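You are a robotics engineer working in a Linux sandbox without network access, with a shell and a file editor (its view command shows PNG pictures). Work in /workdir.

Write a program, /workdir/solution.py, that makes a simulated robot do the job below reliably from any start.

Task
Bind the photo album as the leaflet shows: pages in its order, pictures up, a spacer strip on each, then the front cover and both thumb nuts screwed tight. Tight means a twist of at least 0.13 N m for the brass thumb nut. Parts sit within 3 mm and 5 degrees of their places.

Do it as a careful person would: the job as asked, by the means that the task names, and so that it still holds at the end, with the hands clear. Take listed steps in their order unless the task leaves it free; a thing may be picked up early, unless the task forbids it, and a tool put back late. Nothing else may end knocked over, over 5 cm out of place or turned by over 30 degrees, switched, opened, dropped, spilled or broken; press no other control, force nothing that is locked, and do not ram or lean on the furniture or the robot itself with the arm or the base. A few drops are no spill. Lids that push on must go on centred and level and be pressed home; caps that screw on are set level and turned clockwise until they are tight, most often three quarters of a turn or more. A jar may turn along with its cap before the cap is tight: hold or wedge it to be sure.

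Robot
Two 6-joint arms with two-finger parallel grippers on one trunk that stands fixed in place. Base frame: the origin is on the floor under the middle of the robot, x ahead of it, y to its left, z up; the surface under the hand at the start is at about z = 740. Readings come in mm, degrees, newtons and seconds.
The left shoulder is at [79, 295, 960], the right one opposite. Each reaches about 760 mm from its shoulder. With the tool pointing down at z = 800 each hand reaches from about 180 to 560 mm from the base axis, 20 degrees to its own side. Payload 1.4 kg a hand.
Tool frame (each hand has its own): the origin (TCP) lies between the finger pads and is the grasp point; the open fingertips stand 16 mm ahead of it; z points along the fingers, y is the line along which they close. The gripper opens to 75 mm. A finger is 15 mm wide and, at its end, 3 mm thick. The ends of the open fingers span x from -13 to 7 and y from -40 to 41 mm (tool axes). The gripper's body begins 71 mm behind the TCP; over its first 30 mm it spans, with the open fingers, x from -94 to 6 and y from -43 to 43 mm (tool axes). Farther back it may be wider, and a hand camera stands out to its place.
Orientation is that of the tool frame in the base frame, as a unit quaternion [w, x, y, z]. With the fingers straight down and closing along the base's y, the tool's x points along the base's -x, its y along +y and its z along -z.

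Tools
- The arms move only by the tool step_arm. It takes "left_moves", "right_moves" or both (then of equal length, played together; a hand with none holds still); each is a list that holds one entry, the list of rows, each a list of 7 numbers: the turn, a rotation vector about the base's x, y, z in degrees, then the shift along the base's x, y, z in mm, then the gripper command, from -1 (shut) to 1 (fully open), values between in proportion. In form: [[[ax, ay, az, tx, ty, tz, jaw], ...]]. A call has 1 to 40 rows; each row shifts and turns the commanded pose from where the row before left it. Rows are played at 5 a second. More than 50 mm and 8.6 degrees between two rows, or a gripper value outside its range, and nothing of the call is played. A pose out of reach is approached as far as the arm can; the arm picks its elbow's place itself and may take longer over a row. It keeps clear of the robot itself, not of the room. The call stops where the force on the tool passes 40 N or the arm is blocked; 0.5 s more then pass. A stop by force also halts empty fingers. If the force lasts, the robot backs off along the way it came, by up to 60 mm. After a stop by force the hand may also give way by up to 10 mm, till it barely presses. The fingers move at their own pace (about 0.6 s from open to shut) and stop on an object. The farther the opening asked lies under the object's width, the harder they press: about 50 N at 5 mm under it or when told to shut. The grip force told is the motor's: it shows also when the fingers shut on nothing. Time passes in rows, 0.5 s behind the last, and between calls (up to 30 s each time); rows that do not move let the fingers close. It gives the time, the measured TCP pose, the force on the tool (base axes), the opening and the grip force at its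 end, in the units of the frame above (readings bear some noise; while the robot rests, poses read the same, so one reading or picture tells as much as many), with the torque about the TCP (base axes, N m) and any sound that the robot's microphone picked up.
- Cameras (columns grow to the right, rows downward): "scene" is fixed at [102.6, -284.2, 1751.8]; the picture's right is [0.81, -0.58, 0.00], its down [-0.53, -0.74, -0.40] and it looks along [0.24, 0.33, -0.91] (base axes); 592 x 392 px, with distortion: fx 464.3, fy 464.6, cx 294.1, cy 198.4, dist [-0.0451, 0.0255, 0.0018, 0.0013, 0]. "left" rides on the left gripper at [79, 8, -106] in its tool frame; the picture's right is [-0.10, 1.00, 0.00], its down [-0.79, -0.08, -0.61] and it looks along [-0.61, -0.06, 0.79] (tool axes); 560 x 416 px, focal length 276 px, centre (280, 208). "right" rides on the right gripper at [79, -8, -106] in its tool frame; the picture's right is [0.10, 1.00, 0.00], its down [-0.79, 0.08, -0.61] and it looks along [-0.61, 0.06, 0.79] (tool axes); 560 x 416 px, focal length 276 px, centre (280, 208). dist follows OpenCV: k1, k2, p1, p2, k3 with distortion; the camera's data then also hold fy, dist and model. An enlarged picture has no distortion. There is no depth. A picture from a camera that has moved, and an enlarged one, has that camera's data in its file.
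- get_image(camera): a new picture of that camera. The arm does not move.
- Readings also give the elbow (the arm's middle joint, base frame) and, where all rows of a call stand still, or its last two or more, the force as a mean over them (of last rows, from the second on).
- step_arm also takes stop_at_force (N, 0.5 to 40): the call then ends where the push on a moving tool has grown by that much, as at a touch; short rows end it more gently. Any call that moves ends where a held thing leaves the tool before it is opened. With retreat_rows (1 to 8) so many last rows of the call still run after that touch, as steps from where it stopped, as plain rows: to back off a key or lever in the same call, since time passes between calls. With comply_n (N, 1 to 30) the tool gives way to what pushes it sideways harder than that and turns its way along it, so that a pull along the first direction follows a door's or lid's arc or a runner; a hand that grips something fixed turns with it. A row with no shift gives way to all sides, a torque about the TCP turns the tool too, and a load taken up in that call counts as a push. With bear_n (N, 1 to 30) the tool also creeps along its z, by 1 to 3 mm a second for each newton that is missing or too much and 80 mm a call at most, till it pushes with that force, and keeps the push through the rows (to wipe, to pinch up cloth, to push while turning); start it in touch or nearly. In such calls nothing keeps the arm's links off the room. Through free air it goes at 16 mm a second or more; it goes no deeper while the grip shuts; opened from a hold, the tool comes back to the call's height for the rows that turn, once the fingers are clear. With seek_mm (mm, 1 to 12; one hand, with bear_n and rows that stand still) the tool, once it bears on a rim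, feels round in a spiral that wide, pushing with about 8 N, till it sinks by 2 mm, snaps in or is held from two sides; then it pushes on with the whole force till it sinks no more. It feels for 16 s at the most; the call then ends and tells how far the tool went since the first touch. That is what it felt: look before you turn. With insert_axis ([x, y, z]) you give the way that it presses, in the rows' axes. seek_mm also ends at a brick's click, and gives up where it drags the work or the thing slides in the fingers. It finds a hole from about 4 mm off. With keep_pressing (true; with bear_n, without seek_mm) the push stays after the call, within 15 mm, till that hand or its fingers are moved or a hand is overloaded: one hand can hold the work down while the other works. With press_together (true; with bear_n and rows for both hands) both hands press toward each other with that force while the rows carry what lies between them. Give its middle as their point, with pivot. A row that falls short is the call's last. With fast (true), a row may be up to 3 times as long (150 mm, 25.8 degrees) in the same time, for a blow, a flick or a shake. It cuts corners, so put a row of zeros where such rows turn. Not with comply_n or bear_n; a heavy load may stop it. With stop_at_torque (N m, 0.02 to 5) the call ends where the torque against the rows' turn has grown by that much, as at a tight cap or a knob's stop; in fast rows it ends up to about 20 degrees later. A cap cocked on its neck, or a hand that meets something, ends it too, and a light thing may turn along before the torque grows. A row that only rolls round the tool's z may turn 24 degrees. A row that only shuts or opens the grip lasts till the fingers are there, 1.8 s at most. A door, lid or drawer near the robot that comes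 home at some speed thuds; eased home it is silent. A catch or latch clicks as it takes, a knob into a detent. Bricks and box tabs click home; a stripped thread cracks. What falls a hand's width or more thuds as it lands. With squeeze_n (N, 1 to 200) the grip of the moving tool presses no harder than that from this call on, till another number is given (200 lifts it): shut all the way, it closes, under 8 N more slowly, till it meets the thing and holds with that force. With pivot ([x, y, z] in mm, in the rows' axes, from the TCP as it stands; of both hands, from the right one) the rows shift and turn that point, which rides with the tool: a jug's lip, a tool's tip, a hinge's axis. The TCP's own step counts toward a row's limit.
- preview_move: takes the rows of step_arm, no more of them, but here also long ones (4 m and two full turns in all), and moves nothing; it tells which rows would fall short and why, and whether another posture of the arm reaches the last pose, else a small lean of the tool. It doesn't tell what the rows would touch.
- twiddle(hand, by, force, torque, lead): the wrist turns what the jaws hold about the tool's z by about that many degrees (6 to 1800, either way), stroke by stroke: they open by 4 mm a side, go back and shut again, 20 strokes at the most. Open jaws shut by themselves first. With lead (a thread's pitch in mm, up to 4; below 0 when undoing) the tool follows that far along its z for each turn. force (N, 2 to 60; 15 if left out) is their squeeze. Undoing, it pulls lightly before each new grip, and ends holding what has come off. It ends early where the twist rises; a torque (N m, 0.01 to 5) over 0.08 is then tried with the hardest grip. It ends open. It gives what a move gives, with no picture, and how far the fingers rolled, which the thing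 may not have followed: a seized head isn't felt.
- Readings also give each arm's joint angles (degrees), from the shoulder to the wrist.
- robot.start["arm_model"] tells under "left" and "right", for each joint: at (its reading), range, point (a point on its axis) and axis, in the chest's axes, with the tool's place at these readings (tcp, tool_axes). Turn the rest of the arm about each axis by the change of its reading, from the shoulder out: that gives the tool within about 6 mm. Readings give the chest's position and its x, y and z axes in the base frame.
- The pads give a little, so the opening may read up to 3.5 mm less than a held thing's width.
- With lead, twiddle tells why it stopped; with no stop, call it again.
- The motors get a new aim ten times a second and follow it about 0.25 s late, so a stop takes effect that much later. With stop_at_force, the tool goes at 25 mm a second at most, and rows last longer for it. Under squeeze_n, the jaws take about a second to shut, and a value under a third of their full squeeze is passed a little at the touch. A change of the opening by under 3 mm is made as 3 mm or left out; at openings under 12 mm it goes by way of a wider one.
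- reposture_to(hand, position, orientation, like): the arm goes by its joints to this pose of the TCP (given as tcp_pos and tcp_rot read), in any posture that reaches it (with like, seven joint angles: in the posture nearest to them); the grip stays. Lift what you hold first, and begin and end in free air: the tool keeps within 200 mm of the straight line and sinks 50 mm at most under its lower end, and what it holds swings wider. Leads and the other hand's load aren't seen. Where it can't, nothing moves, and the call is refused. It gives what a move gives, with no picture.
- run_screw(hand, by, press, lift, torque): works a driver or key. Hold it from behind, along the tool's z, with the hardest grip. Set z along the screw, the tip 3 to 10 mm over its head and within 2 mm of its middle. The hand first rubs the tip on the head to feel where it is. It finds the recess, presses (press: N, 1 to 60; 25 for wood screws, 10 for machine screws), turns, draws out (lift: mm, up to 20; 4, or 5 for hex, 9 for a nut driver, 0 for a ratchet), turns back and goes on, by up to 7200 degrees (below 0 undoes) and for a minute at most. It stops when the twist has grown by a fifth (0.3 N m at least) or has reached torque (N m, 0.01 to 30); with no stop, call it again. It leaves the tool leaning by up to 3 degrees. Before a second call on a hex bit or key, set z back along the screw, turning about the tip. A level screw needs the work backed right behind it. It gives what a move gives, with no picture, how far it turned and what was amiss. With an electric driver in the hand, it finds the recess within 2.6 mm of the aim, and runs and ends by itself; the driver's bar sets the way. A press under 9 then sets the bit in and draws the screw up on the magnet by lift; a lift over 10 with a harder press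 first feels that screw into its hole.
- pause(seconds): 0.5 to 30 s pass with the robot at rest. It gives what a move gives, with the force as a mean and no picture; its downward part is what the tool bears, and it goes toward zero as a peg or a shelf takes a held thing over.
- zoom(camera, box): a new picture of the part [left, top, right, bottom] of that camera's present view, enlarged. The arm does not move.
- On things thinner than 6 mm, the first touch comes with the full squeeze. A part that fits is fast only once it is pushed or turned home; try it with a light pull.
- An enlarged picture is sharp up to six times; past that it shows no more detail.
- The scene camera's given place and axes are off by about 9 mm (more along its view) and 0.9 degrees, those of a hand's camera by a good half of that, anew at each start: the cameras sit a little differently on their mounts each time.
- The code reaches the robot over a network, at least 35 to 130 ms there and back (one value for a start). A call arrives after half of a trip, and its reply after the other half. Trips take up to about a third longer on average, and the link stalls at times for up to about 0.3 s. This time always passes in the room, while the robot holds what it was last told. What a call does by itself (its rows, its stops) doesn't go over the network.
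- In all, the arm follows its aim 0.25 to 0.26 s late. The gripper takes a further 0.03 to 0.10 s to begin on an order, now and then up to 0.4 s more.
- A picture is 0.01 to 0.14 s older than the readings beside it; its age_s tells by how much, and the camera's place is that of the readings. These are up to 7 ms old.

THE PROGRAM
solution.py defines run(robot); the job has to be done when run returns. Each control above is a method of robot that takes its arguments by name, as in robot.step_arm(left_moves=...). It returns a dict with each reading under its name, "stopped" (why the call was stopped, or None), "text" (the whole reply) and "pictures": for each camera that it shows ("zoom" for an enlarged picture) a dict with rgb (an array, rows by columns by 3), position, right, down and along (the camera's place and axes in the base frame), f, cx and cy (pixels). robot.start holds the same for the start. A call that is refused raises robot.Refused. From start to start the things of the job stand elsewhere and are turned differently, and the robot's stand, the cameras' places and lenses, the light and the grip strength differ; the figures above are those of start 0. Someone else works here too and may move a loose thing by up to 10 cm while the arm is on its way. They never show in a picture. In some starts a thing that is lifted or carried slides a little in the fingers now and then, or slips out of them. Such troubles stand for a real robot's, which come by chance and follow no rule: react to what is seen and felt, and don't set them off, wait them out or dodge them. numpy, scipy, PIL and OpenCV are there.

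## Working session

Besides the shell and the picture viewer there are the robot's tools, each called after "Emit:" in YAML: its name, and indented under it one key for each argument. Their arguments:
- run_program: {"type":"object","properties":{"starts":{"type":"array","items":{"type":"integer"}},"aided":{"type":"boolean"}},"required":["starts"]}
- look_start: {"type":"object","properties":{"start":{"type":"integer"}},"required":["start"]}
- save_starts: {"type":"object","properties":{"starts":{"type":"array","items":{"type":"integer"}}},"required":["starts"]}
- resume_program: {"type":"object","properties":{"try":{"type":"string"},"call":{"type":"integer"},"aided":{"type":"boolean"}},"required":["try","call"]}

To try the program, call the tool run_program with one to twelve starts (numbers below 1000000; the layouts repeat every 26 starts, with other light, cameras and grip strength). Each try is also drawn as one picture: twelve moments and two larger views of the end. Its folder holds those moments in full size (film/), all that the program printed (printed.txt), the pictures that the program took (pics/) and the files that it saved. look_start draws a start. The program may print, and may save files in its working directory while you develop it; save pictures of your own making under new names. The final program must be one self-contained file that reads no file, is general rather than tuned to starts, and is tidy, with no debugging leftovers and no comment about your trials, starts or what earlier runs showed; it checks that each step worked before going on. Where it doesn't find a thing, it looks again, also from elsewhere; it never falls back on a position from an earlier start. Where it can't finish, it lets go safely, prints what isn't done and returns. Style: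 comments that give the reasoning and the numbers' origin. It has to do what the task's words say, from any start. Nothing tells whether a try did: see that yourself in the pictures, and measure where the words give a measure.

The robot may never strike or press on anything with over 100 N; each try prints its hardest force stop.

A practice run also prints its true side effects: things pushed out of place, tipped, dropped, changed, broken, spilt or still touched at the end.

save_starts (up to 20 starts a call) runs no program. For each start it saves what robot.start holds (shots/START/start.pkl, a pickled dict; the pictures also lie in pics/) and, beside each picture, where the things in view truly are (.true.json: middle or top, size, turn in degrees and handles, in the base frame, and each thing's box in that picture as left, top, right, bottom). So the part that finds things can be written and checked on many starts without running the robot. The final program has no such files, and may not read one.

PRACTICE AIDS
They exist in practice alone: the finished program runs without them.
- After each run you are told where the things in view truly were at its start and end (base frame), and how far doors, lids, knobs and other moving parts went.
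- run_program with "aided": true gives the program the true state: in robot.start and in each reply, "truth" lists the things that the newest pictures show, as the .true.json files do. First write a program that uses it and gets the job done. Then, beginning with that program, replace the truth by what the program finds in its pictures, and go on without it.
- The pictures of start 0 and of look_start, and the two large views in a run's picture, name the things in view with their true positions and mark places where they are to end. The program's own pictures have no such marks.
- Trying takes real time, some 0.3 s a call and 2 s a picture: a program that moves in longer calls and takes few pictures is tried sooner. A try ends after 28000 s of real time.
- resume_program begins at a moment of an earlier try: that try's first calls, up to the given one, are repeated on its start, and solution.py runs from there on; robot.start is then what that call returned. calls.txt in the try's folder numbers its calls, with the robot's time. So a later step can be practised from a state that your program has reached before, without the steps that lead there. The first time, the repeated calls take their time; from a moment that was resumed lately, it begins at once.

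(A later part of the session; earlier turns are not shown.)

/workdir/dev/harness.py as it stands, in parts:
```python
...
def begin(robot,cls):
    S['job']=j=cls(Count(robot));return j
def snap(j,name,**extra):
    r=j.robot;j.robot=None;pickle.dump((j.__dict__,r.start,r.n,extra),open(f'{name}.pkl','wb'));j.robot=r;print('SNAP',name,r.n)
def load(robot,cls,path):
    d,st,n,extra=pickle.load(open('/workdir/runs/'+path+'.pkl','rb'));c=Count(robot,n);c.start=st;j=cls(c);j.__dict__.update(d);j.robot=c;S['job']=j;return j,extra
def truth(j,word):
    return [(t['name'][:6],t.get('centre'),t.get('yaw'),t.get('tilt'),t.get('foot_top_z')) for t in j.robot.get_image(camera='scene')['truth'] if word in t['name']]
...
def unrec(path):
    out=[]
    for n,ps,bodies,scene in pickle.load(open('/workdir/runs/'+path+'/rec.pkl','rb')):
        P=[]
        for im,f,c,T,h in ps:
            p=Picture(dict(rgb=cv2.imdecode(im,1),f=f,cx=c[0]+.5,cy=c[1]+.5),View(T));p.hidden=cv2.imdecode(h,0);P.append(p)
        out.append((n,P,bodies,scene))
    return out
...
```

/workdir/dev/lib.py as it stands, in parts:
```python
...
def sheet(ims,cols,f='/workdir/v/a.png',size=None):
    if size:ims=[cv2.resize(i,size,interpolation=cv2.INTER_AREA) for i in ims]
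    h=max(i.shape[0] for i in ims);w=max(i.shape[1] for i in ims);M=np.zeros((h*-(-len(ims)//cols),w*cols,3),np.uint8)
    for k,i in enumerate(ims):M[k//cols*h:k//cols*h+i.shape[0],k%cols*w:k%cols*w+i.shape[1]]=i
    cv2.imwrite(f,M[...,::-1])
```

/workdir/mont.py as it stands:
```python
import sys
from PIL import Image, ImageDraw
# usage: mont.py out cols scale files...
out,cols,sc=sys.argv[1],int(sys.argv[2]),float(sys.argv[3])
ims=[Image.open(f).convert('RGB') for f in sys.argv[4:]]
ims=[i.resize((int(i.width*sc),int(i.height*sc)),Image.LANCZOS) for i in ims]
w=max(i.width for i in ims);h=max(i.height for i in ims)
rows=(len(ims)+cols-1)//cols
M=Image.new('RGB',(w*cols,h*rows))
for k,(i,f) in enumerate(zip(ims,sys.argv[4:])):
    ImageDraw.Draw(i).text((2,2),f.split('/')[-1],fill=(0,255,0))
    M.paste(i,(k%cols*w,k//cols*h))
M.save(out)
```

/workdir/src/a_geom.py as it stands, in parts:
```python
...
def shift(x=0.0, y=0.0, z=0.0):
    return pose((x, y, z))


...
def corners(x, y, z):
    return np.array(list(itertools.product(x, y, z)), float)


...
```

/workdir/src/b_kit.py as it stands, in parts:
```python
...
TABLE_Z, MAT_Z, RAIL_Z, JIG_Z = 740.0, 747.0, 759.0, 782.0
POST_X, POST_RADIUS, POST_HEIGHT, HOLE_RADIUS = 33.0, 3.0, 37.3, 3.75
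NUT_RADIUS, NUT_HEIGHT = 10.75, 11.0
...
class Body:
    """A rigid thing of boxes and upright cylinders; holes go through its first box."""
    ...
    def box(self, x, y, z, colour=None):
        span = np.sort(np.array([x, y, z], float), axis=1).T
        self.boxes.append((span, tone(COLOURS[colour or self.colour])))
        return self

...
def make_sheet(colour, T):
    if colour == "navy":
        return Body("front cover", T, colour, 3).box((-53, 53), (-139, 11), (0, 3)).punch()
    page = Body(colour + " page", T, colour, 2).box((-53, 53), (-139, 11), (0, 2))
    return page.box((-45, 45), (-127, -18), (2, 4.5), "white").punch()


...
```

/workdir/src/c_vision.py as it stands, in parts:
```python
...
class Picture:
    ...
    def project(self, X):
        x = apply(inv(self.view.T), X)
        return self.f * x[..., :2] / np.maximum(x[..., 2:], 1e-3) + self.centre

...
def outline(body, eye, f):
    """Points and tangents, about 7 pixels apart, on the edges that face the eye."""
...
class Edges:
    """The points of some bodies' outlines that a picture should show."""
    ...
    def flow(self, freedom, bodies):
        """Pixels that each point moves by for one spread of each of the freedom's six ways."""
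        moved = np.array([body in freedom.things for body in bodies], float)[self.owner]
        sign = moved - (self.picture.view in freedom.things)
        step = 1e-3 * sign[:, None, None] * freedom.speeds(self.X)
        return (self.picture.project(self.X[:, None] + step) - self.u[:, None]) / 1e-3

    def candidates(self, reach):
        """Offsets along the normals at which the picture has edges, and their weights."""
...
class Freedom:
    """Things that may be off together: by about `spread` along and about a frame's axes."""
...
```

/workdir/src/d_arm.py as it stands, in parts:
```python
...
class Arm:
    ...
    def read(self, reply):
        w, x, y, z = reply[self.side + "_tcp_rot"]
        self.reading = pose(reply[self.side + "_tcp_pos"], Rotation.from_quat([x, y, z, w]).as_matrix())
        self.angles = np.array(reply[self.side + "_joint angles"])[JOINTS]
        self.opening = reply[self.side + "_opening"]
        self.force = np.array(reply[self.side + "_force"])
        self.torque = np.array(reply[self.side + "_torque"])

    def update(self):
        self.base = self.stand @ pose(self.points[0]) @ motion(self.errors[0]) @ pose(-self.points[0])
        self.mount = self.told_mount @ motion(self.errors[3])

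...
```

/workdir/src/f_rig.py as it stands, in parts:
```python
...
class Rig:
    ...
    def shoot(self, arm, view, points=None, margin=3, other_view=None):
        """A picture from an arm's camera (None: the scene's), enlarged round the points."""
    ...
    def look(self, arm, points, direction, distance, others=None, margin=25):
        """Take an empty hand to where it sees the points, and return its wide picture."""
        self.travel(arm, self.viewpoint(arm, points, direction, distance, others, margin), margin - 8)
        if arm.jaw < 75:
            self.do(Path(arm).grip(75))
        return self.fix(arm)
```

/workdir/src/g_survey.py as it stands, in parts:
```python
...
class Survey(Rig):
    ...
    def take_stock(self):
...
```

```bash
cd /workdir; R=runs/023_start4; cut -c1-250 $R/log.txt; ls $R; tail -3 $R/calls.txt | cut -c1-300
```

```text
squeeze 20 16.6 20.7 [0.05 0.01 0.03]
  8 [ 1.1 -0.6  0.2] [-0.03  0.02  0.11] 20.8 [([452.0, 109.0, 817.0], 83.0, 0, [812.0, 823.0]), ([485.0, 44.0, 802.0], -90.0, 0, [782.0, 822.0])] []
  -4 [ 4.4 -2.3  0.6] [0.08 0.   0.12] 20.7 [([452.0, 109.0, 817.0], 83.0, 0, [812.0, 823.0]), ([485.0, 44.0, 802.0], -90.0, 0, [782.0, 822.0])] []
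  -16 [ 0.8 -0.5 -0.4] [-0.02 -0.01  0.13] 20.8 [([452.0, 109.0, 817.0], 83.0, 0, [812.0, 823.0]), ([485.0, 44.0, 802.0], -90.0, 0, [782.0, 822.0])] []
  -28 [ 1.6 -0.6 -0.1] [-0.01 -0.01  0.11] 20.5 [([452.0, 109.0, 817.0], 83.0, 0, [812.0, 823.0]), ([485.0, 44.0, 802.0], -90.0, 0, [782.0, 822.0])] []
  -40 [-1.1  1.1 -1.8] [ 0.04 -0.03  0.08] 20.8 [([452.0, 109.0, 817.0], 82.0, 0, [812.0, 823.0]), ([485.0, 44.0, 802.0], -90.0, 0, [782.0, 822.0])] []
  -52 [-2.4  1.5  0.7] [ 0.   -0.04  0.13] 20.7 [([452.0, 109.0, 817.0], 82.0, 0, [812.0, 823.0]), ([485.0, 44.0, 802.0], -90.0, 0, [782.0, 822.0])] []
  -64 [-1.3  0.7  1.6] [ 0.   -0.02  0.09] 20.7 [([452.0, 109.0, 817.0], 82.0, 0, [812.0, 823.0]), ([485.0, 44.0, 802.0], -90.0, 0, [782.0, 822.0])] []
  -76 [-1.5  0.   1.1] [ 0.04 -0.04  0.11] 20.8 [([452.0, 109.0, 817.0], 82.0, 0, [812.0, 823.0]), ([485.0, 44.0, 802.0], -90.0, 0, [782.0, 822.0])] []
squeeze 30 26.7 20.7 [-0.02 -0.01  0.01]
  8 [ 2.2 -0.4  0.7] [-0.04 -0.03  0.1 ] 20.5 [([453.0, 109.0, 817.0], 77.0, 0, [812.0, 823.0]), ([485.0, 44.0, 802.0], -91.0, 0, [782.0, 822.0])] []
  -4 [ 1.2 -0.5 -0.2] [-0.09  0.03  0.21] 20.5 [([453.0, 109.0, 817.0], 67.0, 0, [812.0, 823.0]), ([485.0, 45.0, 802.0], -91.0, 0, [782.0, 822.0])] []
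  -16 [ 2.6 -1.3  1.6] [-0.04  0.01  0.2 ] 20.5 [([453.0, 109.0, 817.0], 57.0, 0, [811.0, 822.0]), ([485.0, 45.0, 802.0], -91.0, 0, [782.0, 822.0])] []
  -28 [ 0.  -0.3 -1.1] [0.01 0.05 0.17] 20.7 [([453.0, 109.0, 817.0], 54.0, 0, [811.0, 823.0]), ([485.0, 45.0, 802.0], -91.0, 0, [782.0, 822.0])] []
  -40 [-1.   0.6 -2.1] [-0.04  0.    0.22] 20.5 [([453.0, 109.0, 817.0], 54.0, 0, [812.0, 823.0]), ([485.0, 45.0, 802.0], -91.0, 0, [782.0, 822.0])] []
  -52 [-1.2  1.8  0. ] [-0.04 -0.04  0.12] 20.5 [([453.0, 109.0, 817.0], 54.0, 0, [811.0, 823.0]), ([485.0, 45.0, 802.0], -91.0, 0, [782.0, 822.0])] []
  -64 [-0.8  0.   1.7] [ 0.02 -0.01  0.19] 20.5 [([453.0, 109.0, 817.0], 54.0, 0, [811.0, 822.0]), ([485.0, 45.0, 802.0], -91.0, 0, [782.0, 822.0])] []
  -76 [-2.8  1.4  0.6] [ 0.   -0.1   0.14] 20.5 [([453.0, 109.0, 817.0], 54.0, 0, [812.0, 823.0]), ([485.0, 45.0, 802.0], -91.0, 0, [782.0, 822.0])] []
squeeze 200 56.9 20.4 [-0.03 -0.03  0.02]
  8 [ 1.6 -1.4 -0.1] [-0.08 -0.03  0.34] 20.4 [([453.0, 109.0, 817.0], 44.0, 0, [811.0, 822.0]), ([485.0, 45.0, 802.0], -91.0, 0, [782.0, 822.0])] []
  -4 [ 1.5 -0.9  0.5] [-0.08 -0.01  0.48] 20.4 [([453.0, 109.0, 817.0], 33.0, 0, [811.0, 822.0]), ([485.0, 45.0, 802.0], -91.0, 0, [782.0, 822.0])] []
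  -16 [ 3.2 -0.6  0.3] [-0.01 -0.02  0.38] 20.3 [([453.0, 109.0, 817.0], 30.0, 0, [811.0, 822.0]), ([485.0, 45.0, 802.0], -91.0, 0, [782.0, 822.0])] []
  -28 [ 1.6 -1.  -3.2] [ 0.02 -0.02  0.52] 20.3 [([453.0, 109.0, 817.0], 29.0, 0, [812.0, 823.0]), ([485.0, 45.0, 802.0], -91.0, 0, [782.0, 822.0])] []
  -40 [-1.5  0.9 -2.5] [ 0.05 -0.05  0.28] 20.3 [([453.0, 109.0, 817.0], 29.0, 0, [812.0, 823.0]), ([485.0, 45.0, 802.0], -91.0, 0, [782.0, 823.0])] []
  -52 [-0.7  1.4  0.7] [-0.05 -0.02  0.41] 20.4 [([453.0, 109.0, 817.0], 29.0, 0, [812.0, 823.0]), ([485.0, 45.0, 802.0], -91.0, 0, [782.0, 822.0])] []
  -64 [-1.9  2.   0.6] [-0.05 -0.02  0.37] 20.2 [([453.0, 109.0, 817.0], 29.0, 0, [812.0, 823.0]), ([485.0, 45.0, 802.0], -91.0, 0, [782.0, 822.0])] []
  -76 [-1.5  0.7 -0.7] [-0.03  0.07  0.35] 20.4 [([453.0, 109.0, 817.0], 28.0, 0, [811.0, 823.0]), ([485.0, 45.0, 802.0], -91.0, 0, [782.0, 822.0])] []
squeeze 200 57.4 20.2 [-0.01 -0.01 -0.01]
  8 [ 2.5 -1.   1.1] [0.04 0.02 0.43] 20.4 [([453.0, 109.0, 817.0], 28.0, 0, [811.0, 822.0]), ([485.0, 45.0, 802.0], -91.0, 0, [782.0, 822.0])] []
  -4 [-0.6  0.7 -0.3] [0.02 0.   0.32] 20.2 [([453.0, 109.0, 817.0], 28.0, 0, [811.0, 822.0]), ([485.0, 45.0, 802.0], -91.0, 0, [782.0, 822.0])] []
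  -16 [ 2.7 -1.3  0.8] [ 0.04 -0.02  0.36] 20.4 [([453.0, 109.0, 817.0], 28.0, 0, [811.0, 822.0]), ([485.0, 45.0, 802.0], -91.0, 0, [782.0, 822.0])] []
  -28 [1.1 0.2 0.4] [ 0.06 -0.01  0.45] 20.2 [([453.0, 109.0, 817.0], 28.0, 0, [811.0, 822.0]), ([485.0, 45.0, 802.0], -91.0, 0, [782.0, 822.0])] []
  -40 [-0.2  0.  -1.6] [ 0.04 -0.01  0.28] 20.3 [([453.0, 109.0, 817.0], 27.0, 0, [811.0, 823.0]), ([485.0, 45.0, 802.0], -91.0, 0, [782.0, 822.0])] []
  -52 [-1.8  1.3  0.4] [-0.01 -0.03  0.45] 20.3 [([453.0, 109.0, 817.0], 27.0, 0, [811.0, 822.0]), ([485.0, 45.0, 802.0], -91.0, 0, [782.0, 822.0])] []
  -64 [-2.8  1.4  0.7] [-0.01  0.    0.32] 20.2 [([453.0, 109.0, 817.0], 27.0, 0, [811.0, 822.0]), ([485.0, 45.0, 802.0], -91.0, 0, [782.0, 822.0])] []
  -76 [-3.2  0.6  0.1] [ 0.02 -0.06  0.37] 20.4 [([453.0, 109.0, 817.0], 27.0, 0, [811.0, 822.0]), ([485.0, 45.0, 802.0], -91.0, 0, [782.0, 822.0])] []
time: 1238.0
left_tcp_pos: [450.8, 109.4, 859.2]
left_tcp_rot: [0.086, 0.621, 0.776, -0.069]
left_force: [0.2, 0.5, -1.2]
left_torque: [-0.02, -0.03, 0.03]
left_opening: 34.5
left_gripper_force: 0.1
left_joint angles: [26.6, 38.4, 0.0, 79.7, 53.8, 80.2, -50.1]
left_elbow: [224.0, 218.0, 1167.0]
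right_tcp_pos: [474.5, -58.9, 879.4]
right_tcp_rot: [-0.574, 0.696, 0.405, 0.151]
right_force: [-0.6, -0.5, -0.6]
right_torque: [0.03, -0.01, 0.02]
right_opening: 75.0
right_gripper_force: 0.0
right_joint angles: [9.4, 57.9, 0.0, 77.2, 63.8, 18.2, 115.2]
right_elbow: [301.0, -260.1, 1100.0]
left joints allow a turn about the tool's z of: [60.0, -170.0]
chest position: [-0.1, -0.0, 960.2]
chest axes: [[1.0, 0.0, 0.0], [0.0, 1.0, 0.0], [0.0, 0.0, 1.0]] dict_keys(['stopped', 'text', 'time', 'left_tcp_pos', 'left_tcp_rot', 'left_force', 'left_torque', 'left_opening', 'left_gripper_force', 'left_joint angles', 'left_elbow', 'right_tcp_pos
calls.txt
film
film.png
log.txt
pics
printed.txt
rec.pkl
solution.py
652 1235.9 s step_arm
653 1236.0 s get_image
654 1238.0 s step_arm
```

```bash
cd /workdir; sed -n 1,67p dev/ba.py | cut -c1-220; python - <<'EOF'
import json,numpy as np,glob
for s in range(26):
    try:th=json.load(open(f'/workdir/shots/{s}/pics/000_scene.true.json'))['things']
    except Exception as e:continue
    t=[x for x in th if 'project board' in x['name']][0]['centre'];A=np.array([t[0]+30,t[1]+45,0])
    print(s,[((np.array(x['centre'])-A)[:2].astype(int).tolist(),x['yaw']) for x in th if 'nut' in x['name']],[(x['name'][:12],(np.array(x['centre'])-A).astype(int).tolist()) for x in th if not any(w in x['name'] for w in('nut','page','spacer','cover','board'))])
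EOF
```

```text
from vis0 import *
pics=[]
for s in(0,4,7):
    Lg=pickle.load(open(f'../runs/005_start{s}/log.pkl','rb'));F=pickle.load(open(f'../runs/005_start{s}/fit.pkl','rb'))
    for i,(p,f) in enumerate(zip(Lg,F)):
        if f and (p['cam']=='scene' or i%4==0):pic=mk(p);pic.T=f[0];pics.append(pic)
for i,p in enumerate(pickle.load(open('../runs/004_start0/log.pkl','rb'))):
    if i in(0,1,3,4,5,6,8,10,11):
        p['A']=np.array([435,45,0]);pic=mk(p)
        if p['box'] is not None:pic.mask[:]=cv2.dilate((p['rgb'].max(2)<55).astype('u1'),np.ones((9,9)));pic.T=T.copy()
        r=locate(pic,build(D0),pic.T[:3,3].copy(),np.diag([8,8,8,3,3,3.])*(1 if p['box'] is None else .1));pics.append(pic);print(i,r['q'])
        if p['box'] is None:T=pic.T
def allX(D,eye,step):return np.vstack([apply(b.T,outline(b,eye,step)[0]) for b in build(D)])
D=dict(D0);keys=list(D)
for it in range(5):
    H=np.eye(len(keys))*1.;g=np.zeros(len(keys));qs=[]
    for pic in pics:
        pv=pic.T[:3,3].copy();qs.append(locate(pic,build(D),pv,np.diag([8,8,8,3,3,3.]),False)['q'])
        step=max(2,7*(pic.T[2,3]-770)/pic.f)*1.0137;S=samples(pic,build(D),[],step);u,J=jac(pic,S[0],pv);A=np.einsum('na,nai->ni',S[1],J)
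        at,st=measure(pic,S,u,6);sc=(3,2,1.5,1,1)[it];w=st/(1+(at/sc)**2)**2;k=w.argmax(1);ar=np.arange(len(u));w=w[ar,k];r=at[ar,k];pic._g={}
        try:B=np.stack([((pic.project(allX({**D,k:D[k]+1e-5},pic.T[:3,3],step)[S[3]])-u)*S[1]).sum(1)/1e-5 for k in keys],1)
        except Exception as e:print(e);continue
        if abs(B).max()>1e3:continue
        M=np.linalg.solve((A.T*w)@A,A.T*w);B=B-A@(M@B);r=r-A@(M@r);H+=(B.T*w)@B;g+=(B.T*w)@r
    x=np.linalg.solve(H,g)*1.4
    for k,v in zip(keys,x):D[k]+=v
    print(np.mean(qs))
print({k:round(float(v),2) for k,v in D.items()})
0 [([-131, 148], 75.0), ([-142, 93], -109.0)] [('keepsake box', [-20, -780, 755])]
1 [([-130, 140], 90.0), ([-130, 80], 90.0)] []Traceback (most recent call last):
  File "<stdin>", line 5, in <module>
IndexError: list index out of range
```

```bash
cd /workdir; python - <<'EOF'
import json,numpy as np,glob
for s in range(26):
    th={}
    for f in glob.glob(f'/workdir/shots/{s}/pics/*.true.json'):
        for x in json.load(open(f))['things']:th[(x['name'],tuple(x['centre']))]=x
    th=list(th.values())
    t=[x for x in th if 'front' in x['name']][0]['centre'];A=np.array([t[0]+105,t[1]+335,0])
    print(s,[((np.array(x['centre'])-A)[:2].astype(int).tolist(),int(x['yaw'])) for x in th if 'nut' in x['name']],[((np.array(x['centre'])-A)[:2].astype(int).tolist(),x['yaw']) for x in th if 'spacer' in x['name'] and x['yaw']!=-90],[(x['name'][:12],(np.array(x['centre'])-A).astype(int).tolist()) for x in th if not any(w in x['name'] for w in('nut','page','spacer','cover','board'))])
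EOF
```

```text
0 [([-131, 148], 75), ([-142, 93], -109)] [] [('keepsake box', [-20, -780, 755])]
1 [([-130, 140], 90), ([-130, 80], 90)] [] []
2 [([-130, 140], 90), ([-130, 80], 90)] [] [('keepsake box', [-20, -780, 755])]
3 [([-130, 140], 90), ([-117, 66], -103)] [] [('folded red t', [16, -782, 775])]
4 [([-130, 140], 90), ([-112, 80], 110)] [] [('keepsake box', [-20, -780, 755])]
5 [([-130, 140], 90), ([-130, 80], 90)] [] []
6 [([-130, 140], 90), ([-130, 80], 90)] [] [('keepsake box', [-20, -780, 755])]
7 [([-129, 120], -75), ([-130, 80], 90)] [] []
8 [([-130, 140], 90), ([-130, 80], 90)] [] []
9 [([-139, 151], -143), ([-130, 80], 90)] [] []
10 [([-130, 140], 90), ([-130, 80], 90)] [] [('keepsake box', [-20, -780, 755])]
11 [([-130, 140], 90), ([-130, 80], 90)] [] [('keepsake box', [-20, -780, 755]), ('folded red t', [16, -782, 775]), ('folded green', [23, -781, 754])]
12 [([-130, 140], 90), ([-130, 80], 90)] [] [('keepsake box', [-20, -780, 755])]
13 [([-130, 140], 90), ([-130, 80], 90)] [] []
14 [([-130, 140], 90), ([-144, 79], 68)] [] [('keepsake box', [-20, -780, 755])]
15 [([-130, 140], 90), ([-130, 80], 90)] [] [('keepsake box', [-20, -780, 755])]
16 [([-147, 155], 2), ([-140, 63], 4)] [] [('keepsake box', [-20, -780, 755])]
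17 [([-130, 140], 90), ([-130, 80], 90)] [] []
18 [([-130, 140], 90), ([-140, 93], 39)] [] [('keepsake box', [-20, -780, 755])]
19 [([-130, 140], 90), ([-130, 80], 90)] [] [('keepsake box', [-20, -780, 755])]
20 [([-143, 159], -93), ([-130, 80], 90)] [] [('keepsake box', [-20, -780, 755]), ('folded red t', [15, -782, 775]), ('folded green', [23, -781, 754])]
21 [([-130, 140], 90), ([-130, 80], 90)] [] [('keepsake box', [-20, -780, 755])]
22 [([-130, 140], 90), ([-130, 80], 90)] [] []
23 [([-143, 141], -144), ([-130, 80], 90)] [] [('folded red t', [16, -782, 775])]
24 [([-130, 140], 90), ([-130, 80], 90)] [] [('keepsake box', [-20, -780, 755]), ('folded red t', [15, -782, 775]), ('folded green', [23, -781, 754])]
25 [([-130, 140], 90), ([-130, 80], 90)] [] [('keepsake box', [-20, -780, 755]), ('folded red t', [16, -782, 775]), ('toy cube', [-158, -880, 761])]
```

```bash
cd /workdir/dev; cat > ba2.py <<'EOF'
from harness import *
import lib
D=dict(edge=11.,far=139.,w=53.,px=33.,ph=37.3,pr=3.,tr=2.1,hr=3.75,sw=10.,sl=53.,st=3.,pt=1.6,ct=3.,bedge=11.,bfar=139.,bw=53.,shr=3.75,f0=18.,f1=127.,fw=45.,fh=4.6,so=0.)
def rebuild(b,D):
    n=Body(b.name,b.T,b.colour,b.thickness)
    def punch(t,r,y=0):
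        n.holes=[np.array([x,0]) for x in(-D['px'],D['px'])];n.rings=[(x,z,r) for x in(-D['px'],D['px']) for z in(0,t)]
    if 'page' in b.name:n.box((-D['w'],D['w']),(-D['far'],D['edge']),(0,D['pt'])).box((-D['fw'],D['fw']),(-D['f1'],-D['f0']),(D['pt'],D['fh']),'white');punch(D['pt'],D['hr'])
    elif 'front' in b.name:n.box((-D['w'],D['w']),(-D['far'],D['edge']),(0,D['ct']));punch(D['ct'],D['hr'])
    elif 'spacer' in b.name:n.box((-D['sl'],D['sl']),(-D['sw']+D['so'],D['sw']+D['so']),(0,D['st']));punch(D['st'],D['shr'])
    elif 'back' in b.name:
        n.box((-D['bw'],D['bw']),(-D['bfar'],D['bedge']),(-3,0));n.rods=[(x,D['ph']-1,D['pr']) for x in(-D['px'],D['px'])];n.rings=[(x,D['ph'],D['tr']) for x in(-D['px'],D['px'])]
    else:return b
    return n
def allX(bs,p):return np.vstack([outline(b,p.view.T[:3,3],p.f*1.0137)[0] for b in bs])
def solve(sets,its=4):
    keys=list(D)
    for it in range(its):
        H=np.eye(len(keys))*.5;g=np.zeros(len(keys));q=[]
        for P,B,Sc in sets:
            B2=[rebuild(b,D) for b in B];S2=B2+[rebuild(b,D) for b in Sc if b not in B]
            views=list({id(p.view):p.view for p in P}.values())
            F=[Freedom(v,(2,2,2,.5,.5,.5)) for v in views]+[Freedom(b,(2,2,0,0,0,1) if 'back' in b.name else (2,2,2,1,1,1)) for b in B2 if b.name!='board']
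            q.append(harness_fit(P,B2,F,S2,coarse=False).mean())
            for b,c in zip(B,B2):b.T=c.T
            As,Bs,rs,ws=[],[],[],[]
            for p in P:
                e=Edges(p,B2,S2)
                if not len(e.u):continue
                A=np.hstack([np.einsum('nia,na->ni',e.flow(f,B2),e.normal) for f in F])
                sc=(4,2.5,1.5,1,1,1)[it];o,w=e.candidates(8);w=w/(1+(o/sc)**2)**2;k=w.argmax(1);ar=np.arange(len(k))
                X0=allX(B2,p);idx=cdist(e.X,X0).argmin(1)
                J=np.stack([((p.project(e.X+(allX([rebuild(b,{**D,k_:D[k_]+1e-6}) for b in B2],p)-X0)[idx])-e.u)*e.normal).sum(1)/1e-6 for k_ in keys],1)
                As.append(A);Bs.append(J);rs.append(o[ar,k]);ws.append(w[ar,k]);p.slopes={}
            A,J,r,w=np.vstack(As),np.vstack(Bs),np.concatenate(rs),np.concatenate(ws)
            M=np.linalg.solve((A.T*w)@A+np.eye(A.shape[1]),A.T*w);J=J-A@(M@J);r=r-A@(M@r);H+=(J.T*w)@J;g+=(J.T*w)@r
        x=np.linalg.solve(H,g)*1.3
        for k,v in zip(keys,x):D[k]+=v
        print(np.mean(q))
    print({k:(round(float(v),2),round(float(s),2)) for (k,v),s in zip(D.items(),np.sqrt(np.diag(inv(H)))) if s<1.2})
import harness
harness_fit=harness._fit
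if __name__=='__main__':
    R=unrec('017_start4');print(len(R))
    for n,P,B,Sc in R[:30]:print(n,len(P),[b.name for b in B],[int(p.f) for p in P])
    sets=[]
    for n,P,B,Sc in R:
        if len(B)>1 and P[0].f>300:
            for p in P[1:]:p.view=P[0].view
            z=0
            sets.append((P,B,Sc))
    print(len(sets));solve(sets[:40:2]+sets[40::5])
EOF
time python ba2.py | tail -8
```

```text
87 1 ['yellow page', 'board', 'back cover'] [657]
89 1 ['yellow page', 'board', 'back cover'] [657]
121
0.8418391431744892
0.8813272518036346
0.8760735064730819
0.8823993663656016
{'edge': (11.38, 0.02), 'w': (53.44, 0.04), 'px': (33.38, 0.02), 'ph': (36.41, 0.09), 'pr': (2.83, 0.01), 'tr': (2.04, 0.03), 'hr': (3.57, 0.01), 'sw': (10.1, 0.09), 'sl': (53.44, 0.07), 'st': (2.5, 0.05), 'pt': (0.1, 0.18), 'ct': (-0.32, 0.58), 'bedge': (11.47, 0.05), 'bfar': (136.98, 0.5), 'bw': (52.97, 0.04), 'shr': (3.81, 0.03), 'f0': (18.31, 0.02), 'fw': (46.08, 0.05), 'fh': (0.5, 0.25), 'so': (0.04, 0.05)}
real	0m49.392s
user	0m57.975s
sys	0m0.626s
```

```bash
cd /workdir/dev; python - <<'EOF'
from harness import *
R=unrec('018_start4')
ims=[]
for n,P,B,Sc in R:
    if len(P)==4:ims+=[P[2].rgb,P[3].rgb]
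R=unrec('017_start4')
k=[P[0] for n,P,B,Sc in R if len(B)==2 and P[0].f>300]
ims+=[k[0].rgb,k[1].rgb]
sheet(ims,4,size=(448,333))
EOF
```

```text
(no output)
```

View /workdir/v/a.png

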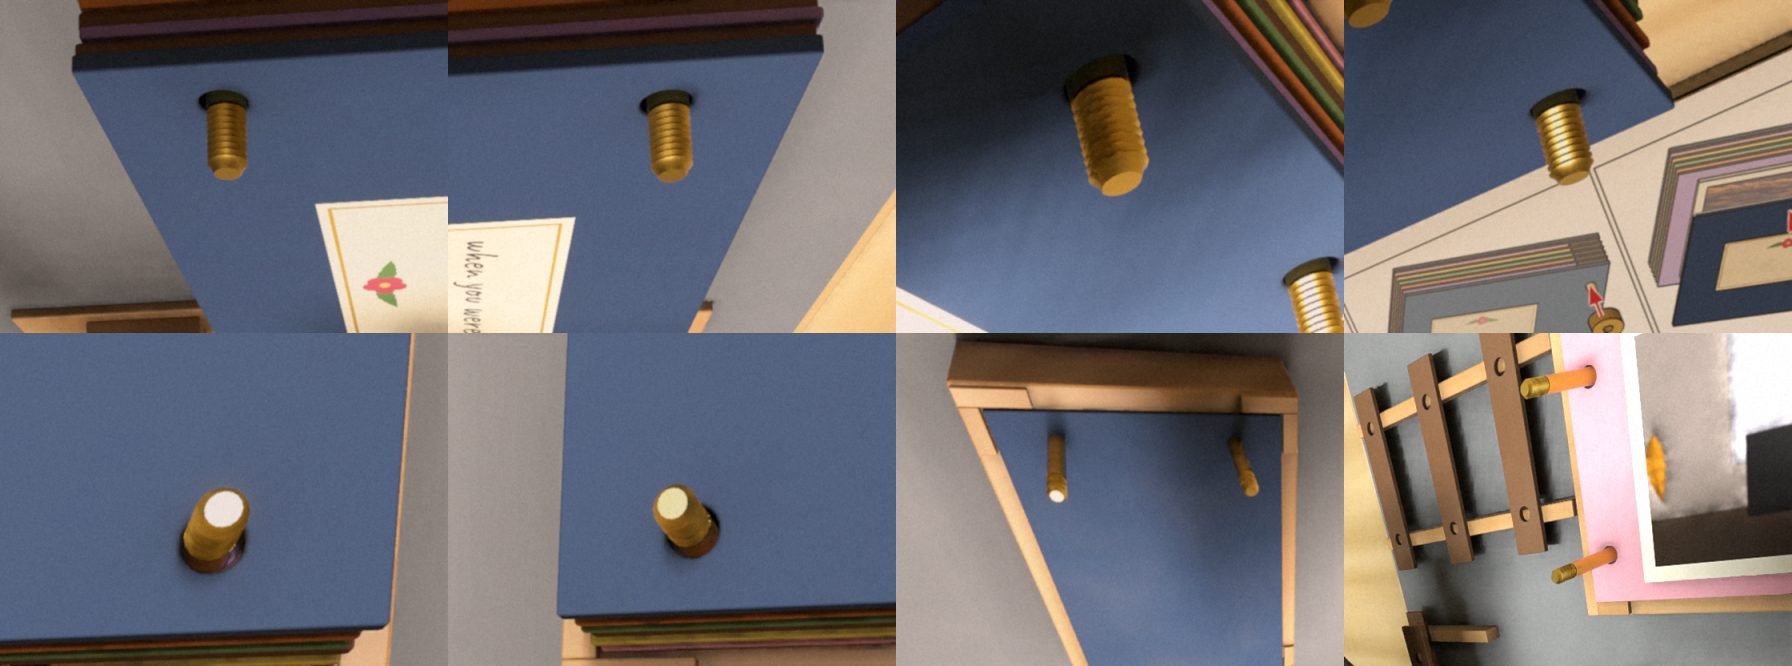

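```bash
cd /workdir/dev; sed -i 's/def solve(sets,its=4):/def solve(sets,its=4,fixed=()):/; s/    keys=list(D)$/    keys=[k for k in D if k not in fixed]/' ba2.py; cat > t.py <<'EOF'
from ba2 import *
R=unrec('018_start4');P=[]
for n,p,B,Sc in R:
    if len(p)==4:
        for q in p[1:]:q.view=p[0].view
        P+=p;BB,SS=B,Sc
z=0
BB[2].T=BB[1].T@shift(z=23.3)
SS=[b for b in SS if b in BB]
D.update(edge=11.4,far=138.6,bedge=11.4,bfar=138.6,hr=3.8,shr=3.8)
fx=('w','sl','st','pt','ct','fh','bw','sw','so','bfar','far')
solve([(P,BB,SS)],6,fx);print(BB[1].T[:3,3],gap(BB[2].T,BB[1].T))
sets=[(P,BB,SS)]*3
R=unrec('017_start4');s2=[]
for n,P,B,Sc in R:
    if len(B)>1 and P[0].f>300:
        for p in P[1:]:p.view=P[0].view
        s2.append((P,B,Sc))
solve(sets+s2[:40:3]+s2[40::5],4,fx)
EOF
time python t.py
```

```text
0.7302976603549123
0.7647931427371771
0.7764085994905382
0.784582085568082
0.7895622664531382
0.7927735415361634
{'edge': (10.93, 0.03), 'far': (138.6, 0.01), 'w': (53.0, 0.05), 'px': (33.19, 0.01), 'ph': (36.99, 0.02), 'pr': (2.88, 0.02), 'tr': (2.08, 0.03)}
[ -0.69  63.56 785.  ] [-0.42  0.37 22.99  0.04 -0.06  0.09]
0.8443156511068901
0.8699894338581201
0.8691107700406204
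0.8677216315054925
{'edge': (10.96, 0.01), 'far': (138.6, 0.01), 'w': (53.0, 0.03), 'px': (33.2, 0.0), 'ph': (36.97, 0.01), 'pr': (2.87, 0.01), 'tr': (2.06, 0.02), 'hr': (3.76, 0.03), 'sw': (10.0, 0.02), 'st': (3.0, 0.02)}
real	1m14.796s
user	1m25.894s
sys	0m1.600s
```

```bash
cd /workdir; python mont.py v/a.png 4 .75 shots/{0,1,2,3,5,7,8,13,16,19,21,25}/pics/000_scene.png; grep -h -A0 -o '"name": "photo album leaflet"[^}]*' shots/{0,1,2,5,19}/pics/000_scene.true.json | head; python - <<'EOF'
import json
for s in (0,1,2,5,19):
    print([ {k:v for k,v in x.items()} for x in json.load(open(f'/workdir/shots/{s}/pics/000_scene.true.json'))['things'] if 'leaf' in x['name']])
EOF
```

```text
[]
[]
[]
[]
[]
```

View /workdir/v/a.png

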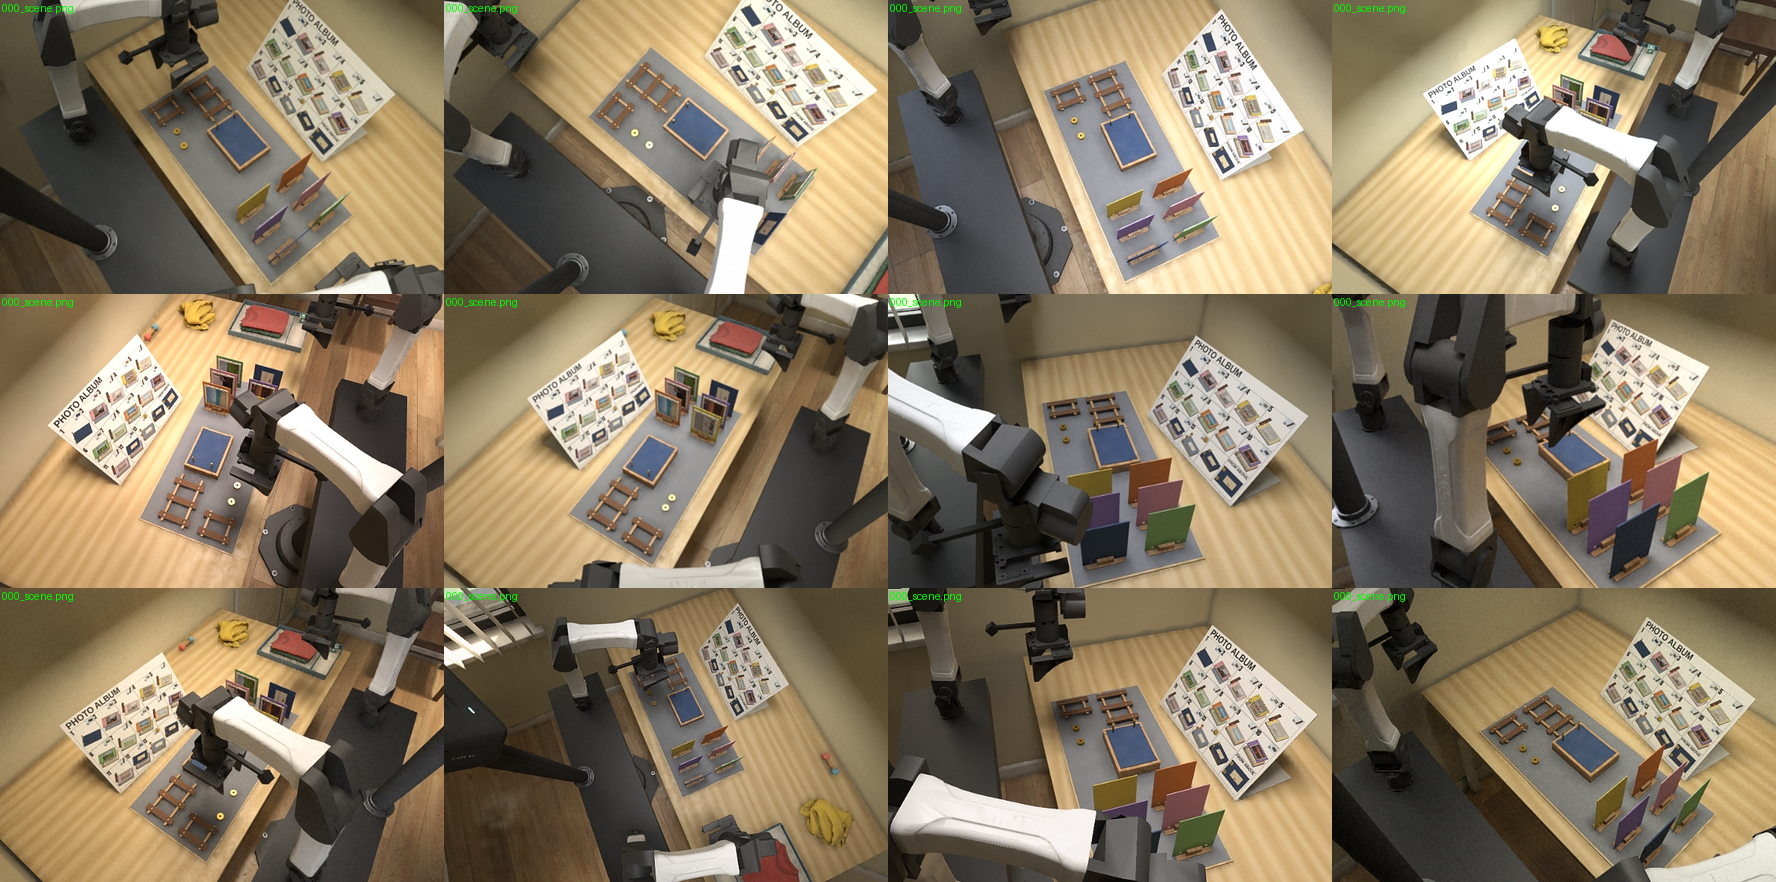

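```bash
cd /workdir; python - <<'EOF'
import re
s=open('src/b_kit.py').read()
s=s.replace("33.0, 3.0, 37.3, 3.75","33.2, 2.9, 37.0, 3.76").replace("""    page = Body(colour + " page", T, colour, 2).box((-53, 53), (-139, 11), (0, 2))
    return page.box((-45, 45), (-127, -18), (2, 4.5), "white").punch()""","""    page = Body(colour + " page", T, colour, 1.6).box((-53, 53), (-139, 11), (0, 1.6))
    return page.box((-45, 45), (-127, -18), (1.6, 4.6), "white").punch()""")
open('src/b_kit.py','w').write(s)
EOF
cat > solution.py <<'EOF'
import sys; sys.path.insert(0,'/workdir/dev')
from harness import *
@guarded
def run(robot):
    j=begin(robot,Binder);j.take_stock();a=j.left
    print(len(j.spacers),len(j.nuts),{k:s.T[:2,3].round() for k,s in j.sheets.items()})
    L=corners([300],(-200,140),(800,960))
    w=j.look(a,L,(-1,.15,.5),450)
    P=[w,j.shoot(a,w.view,corners((200,380),(-310,250),(740,1020))),j.shoot(None,j.overhead,corners((200,380),(-310,250),(740,1020)))]
    for p in P:p.slopes={}
    pickle.dump(P,open('leaf.pkl','wb'));print(truth(j,'leaf'),j.trunk.T[:3,3])
    snap(j,'stock')
EOF
```

```text
(no output)
```

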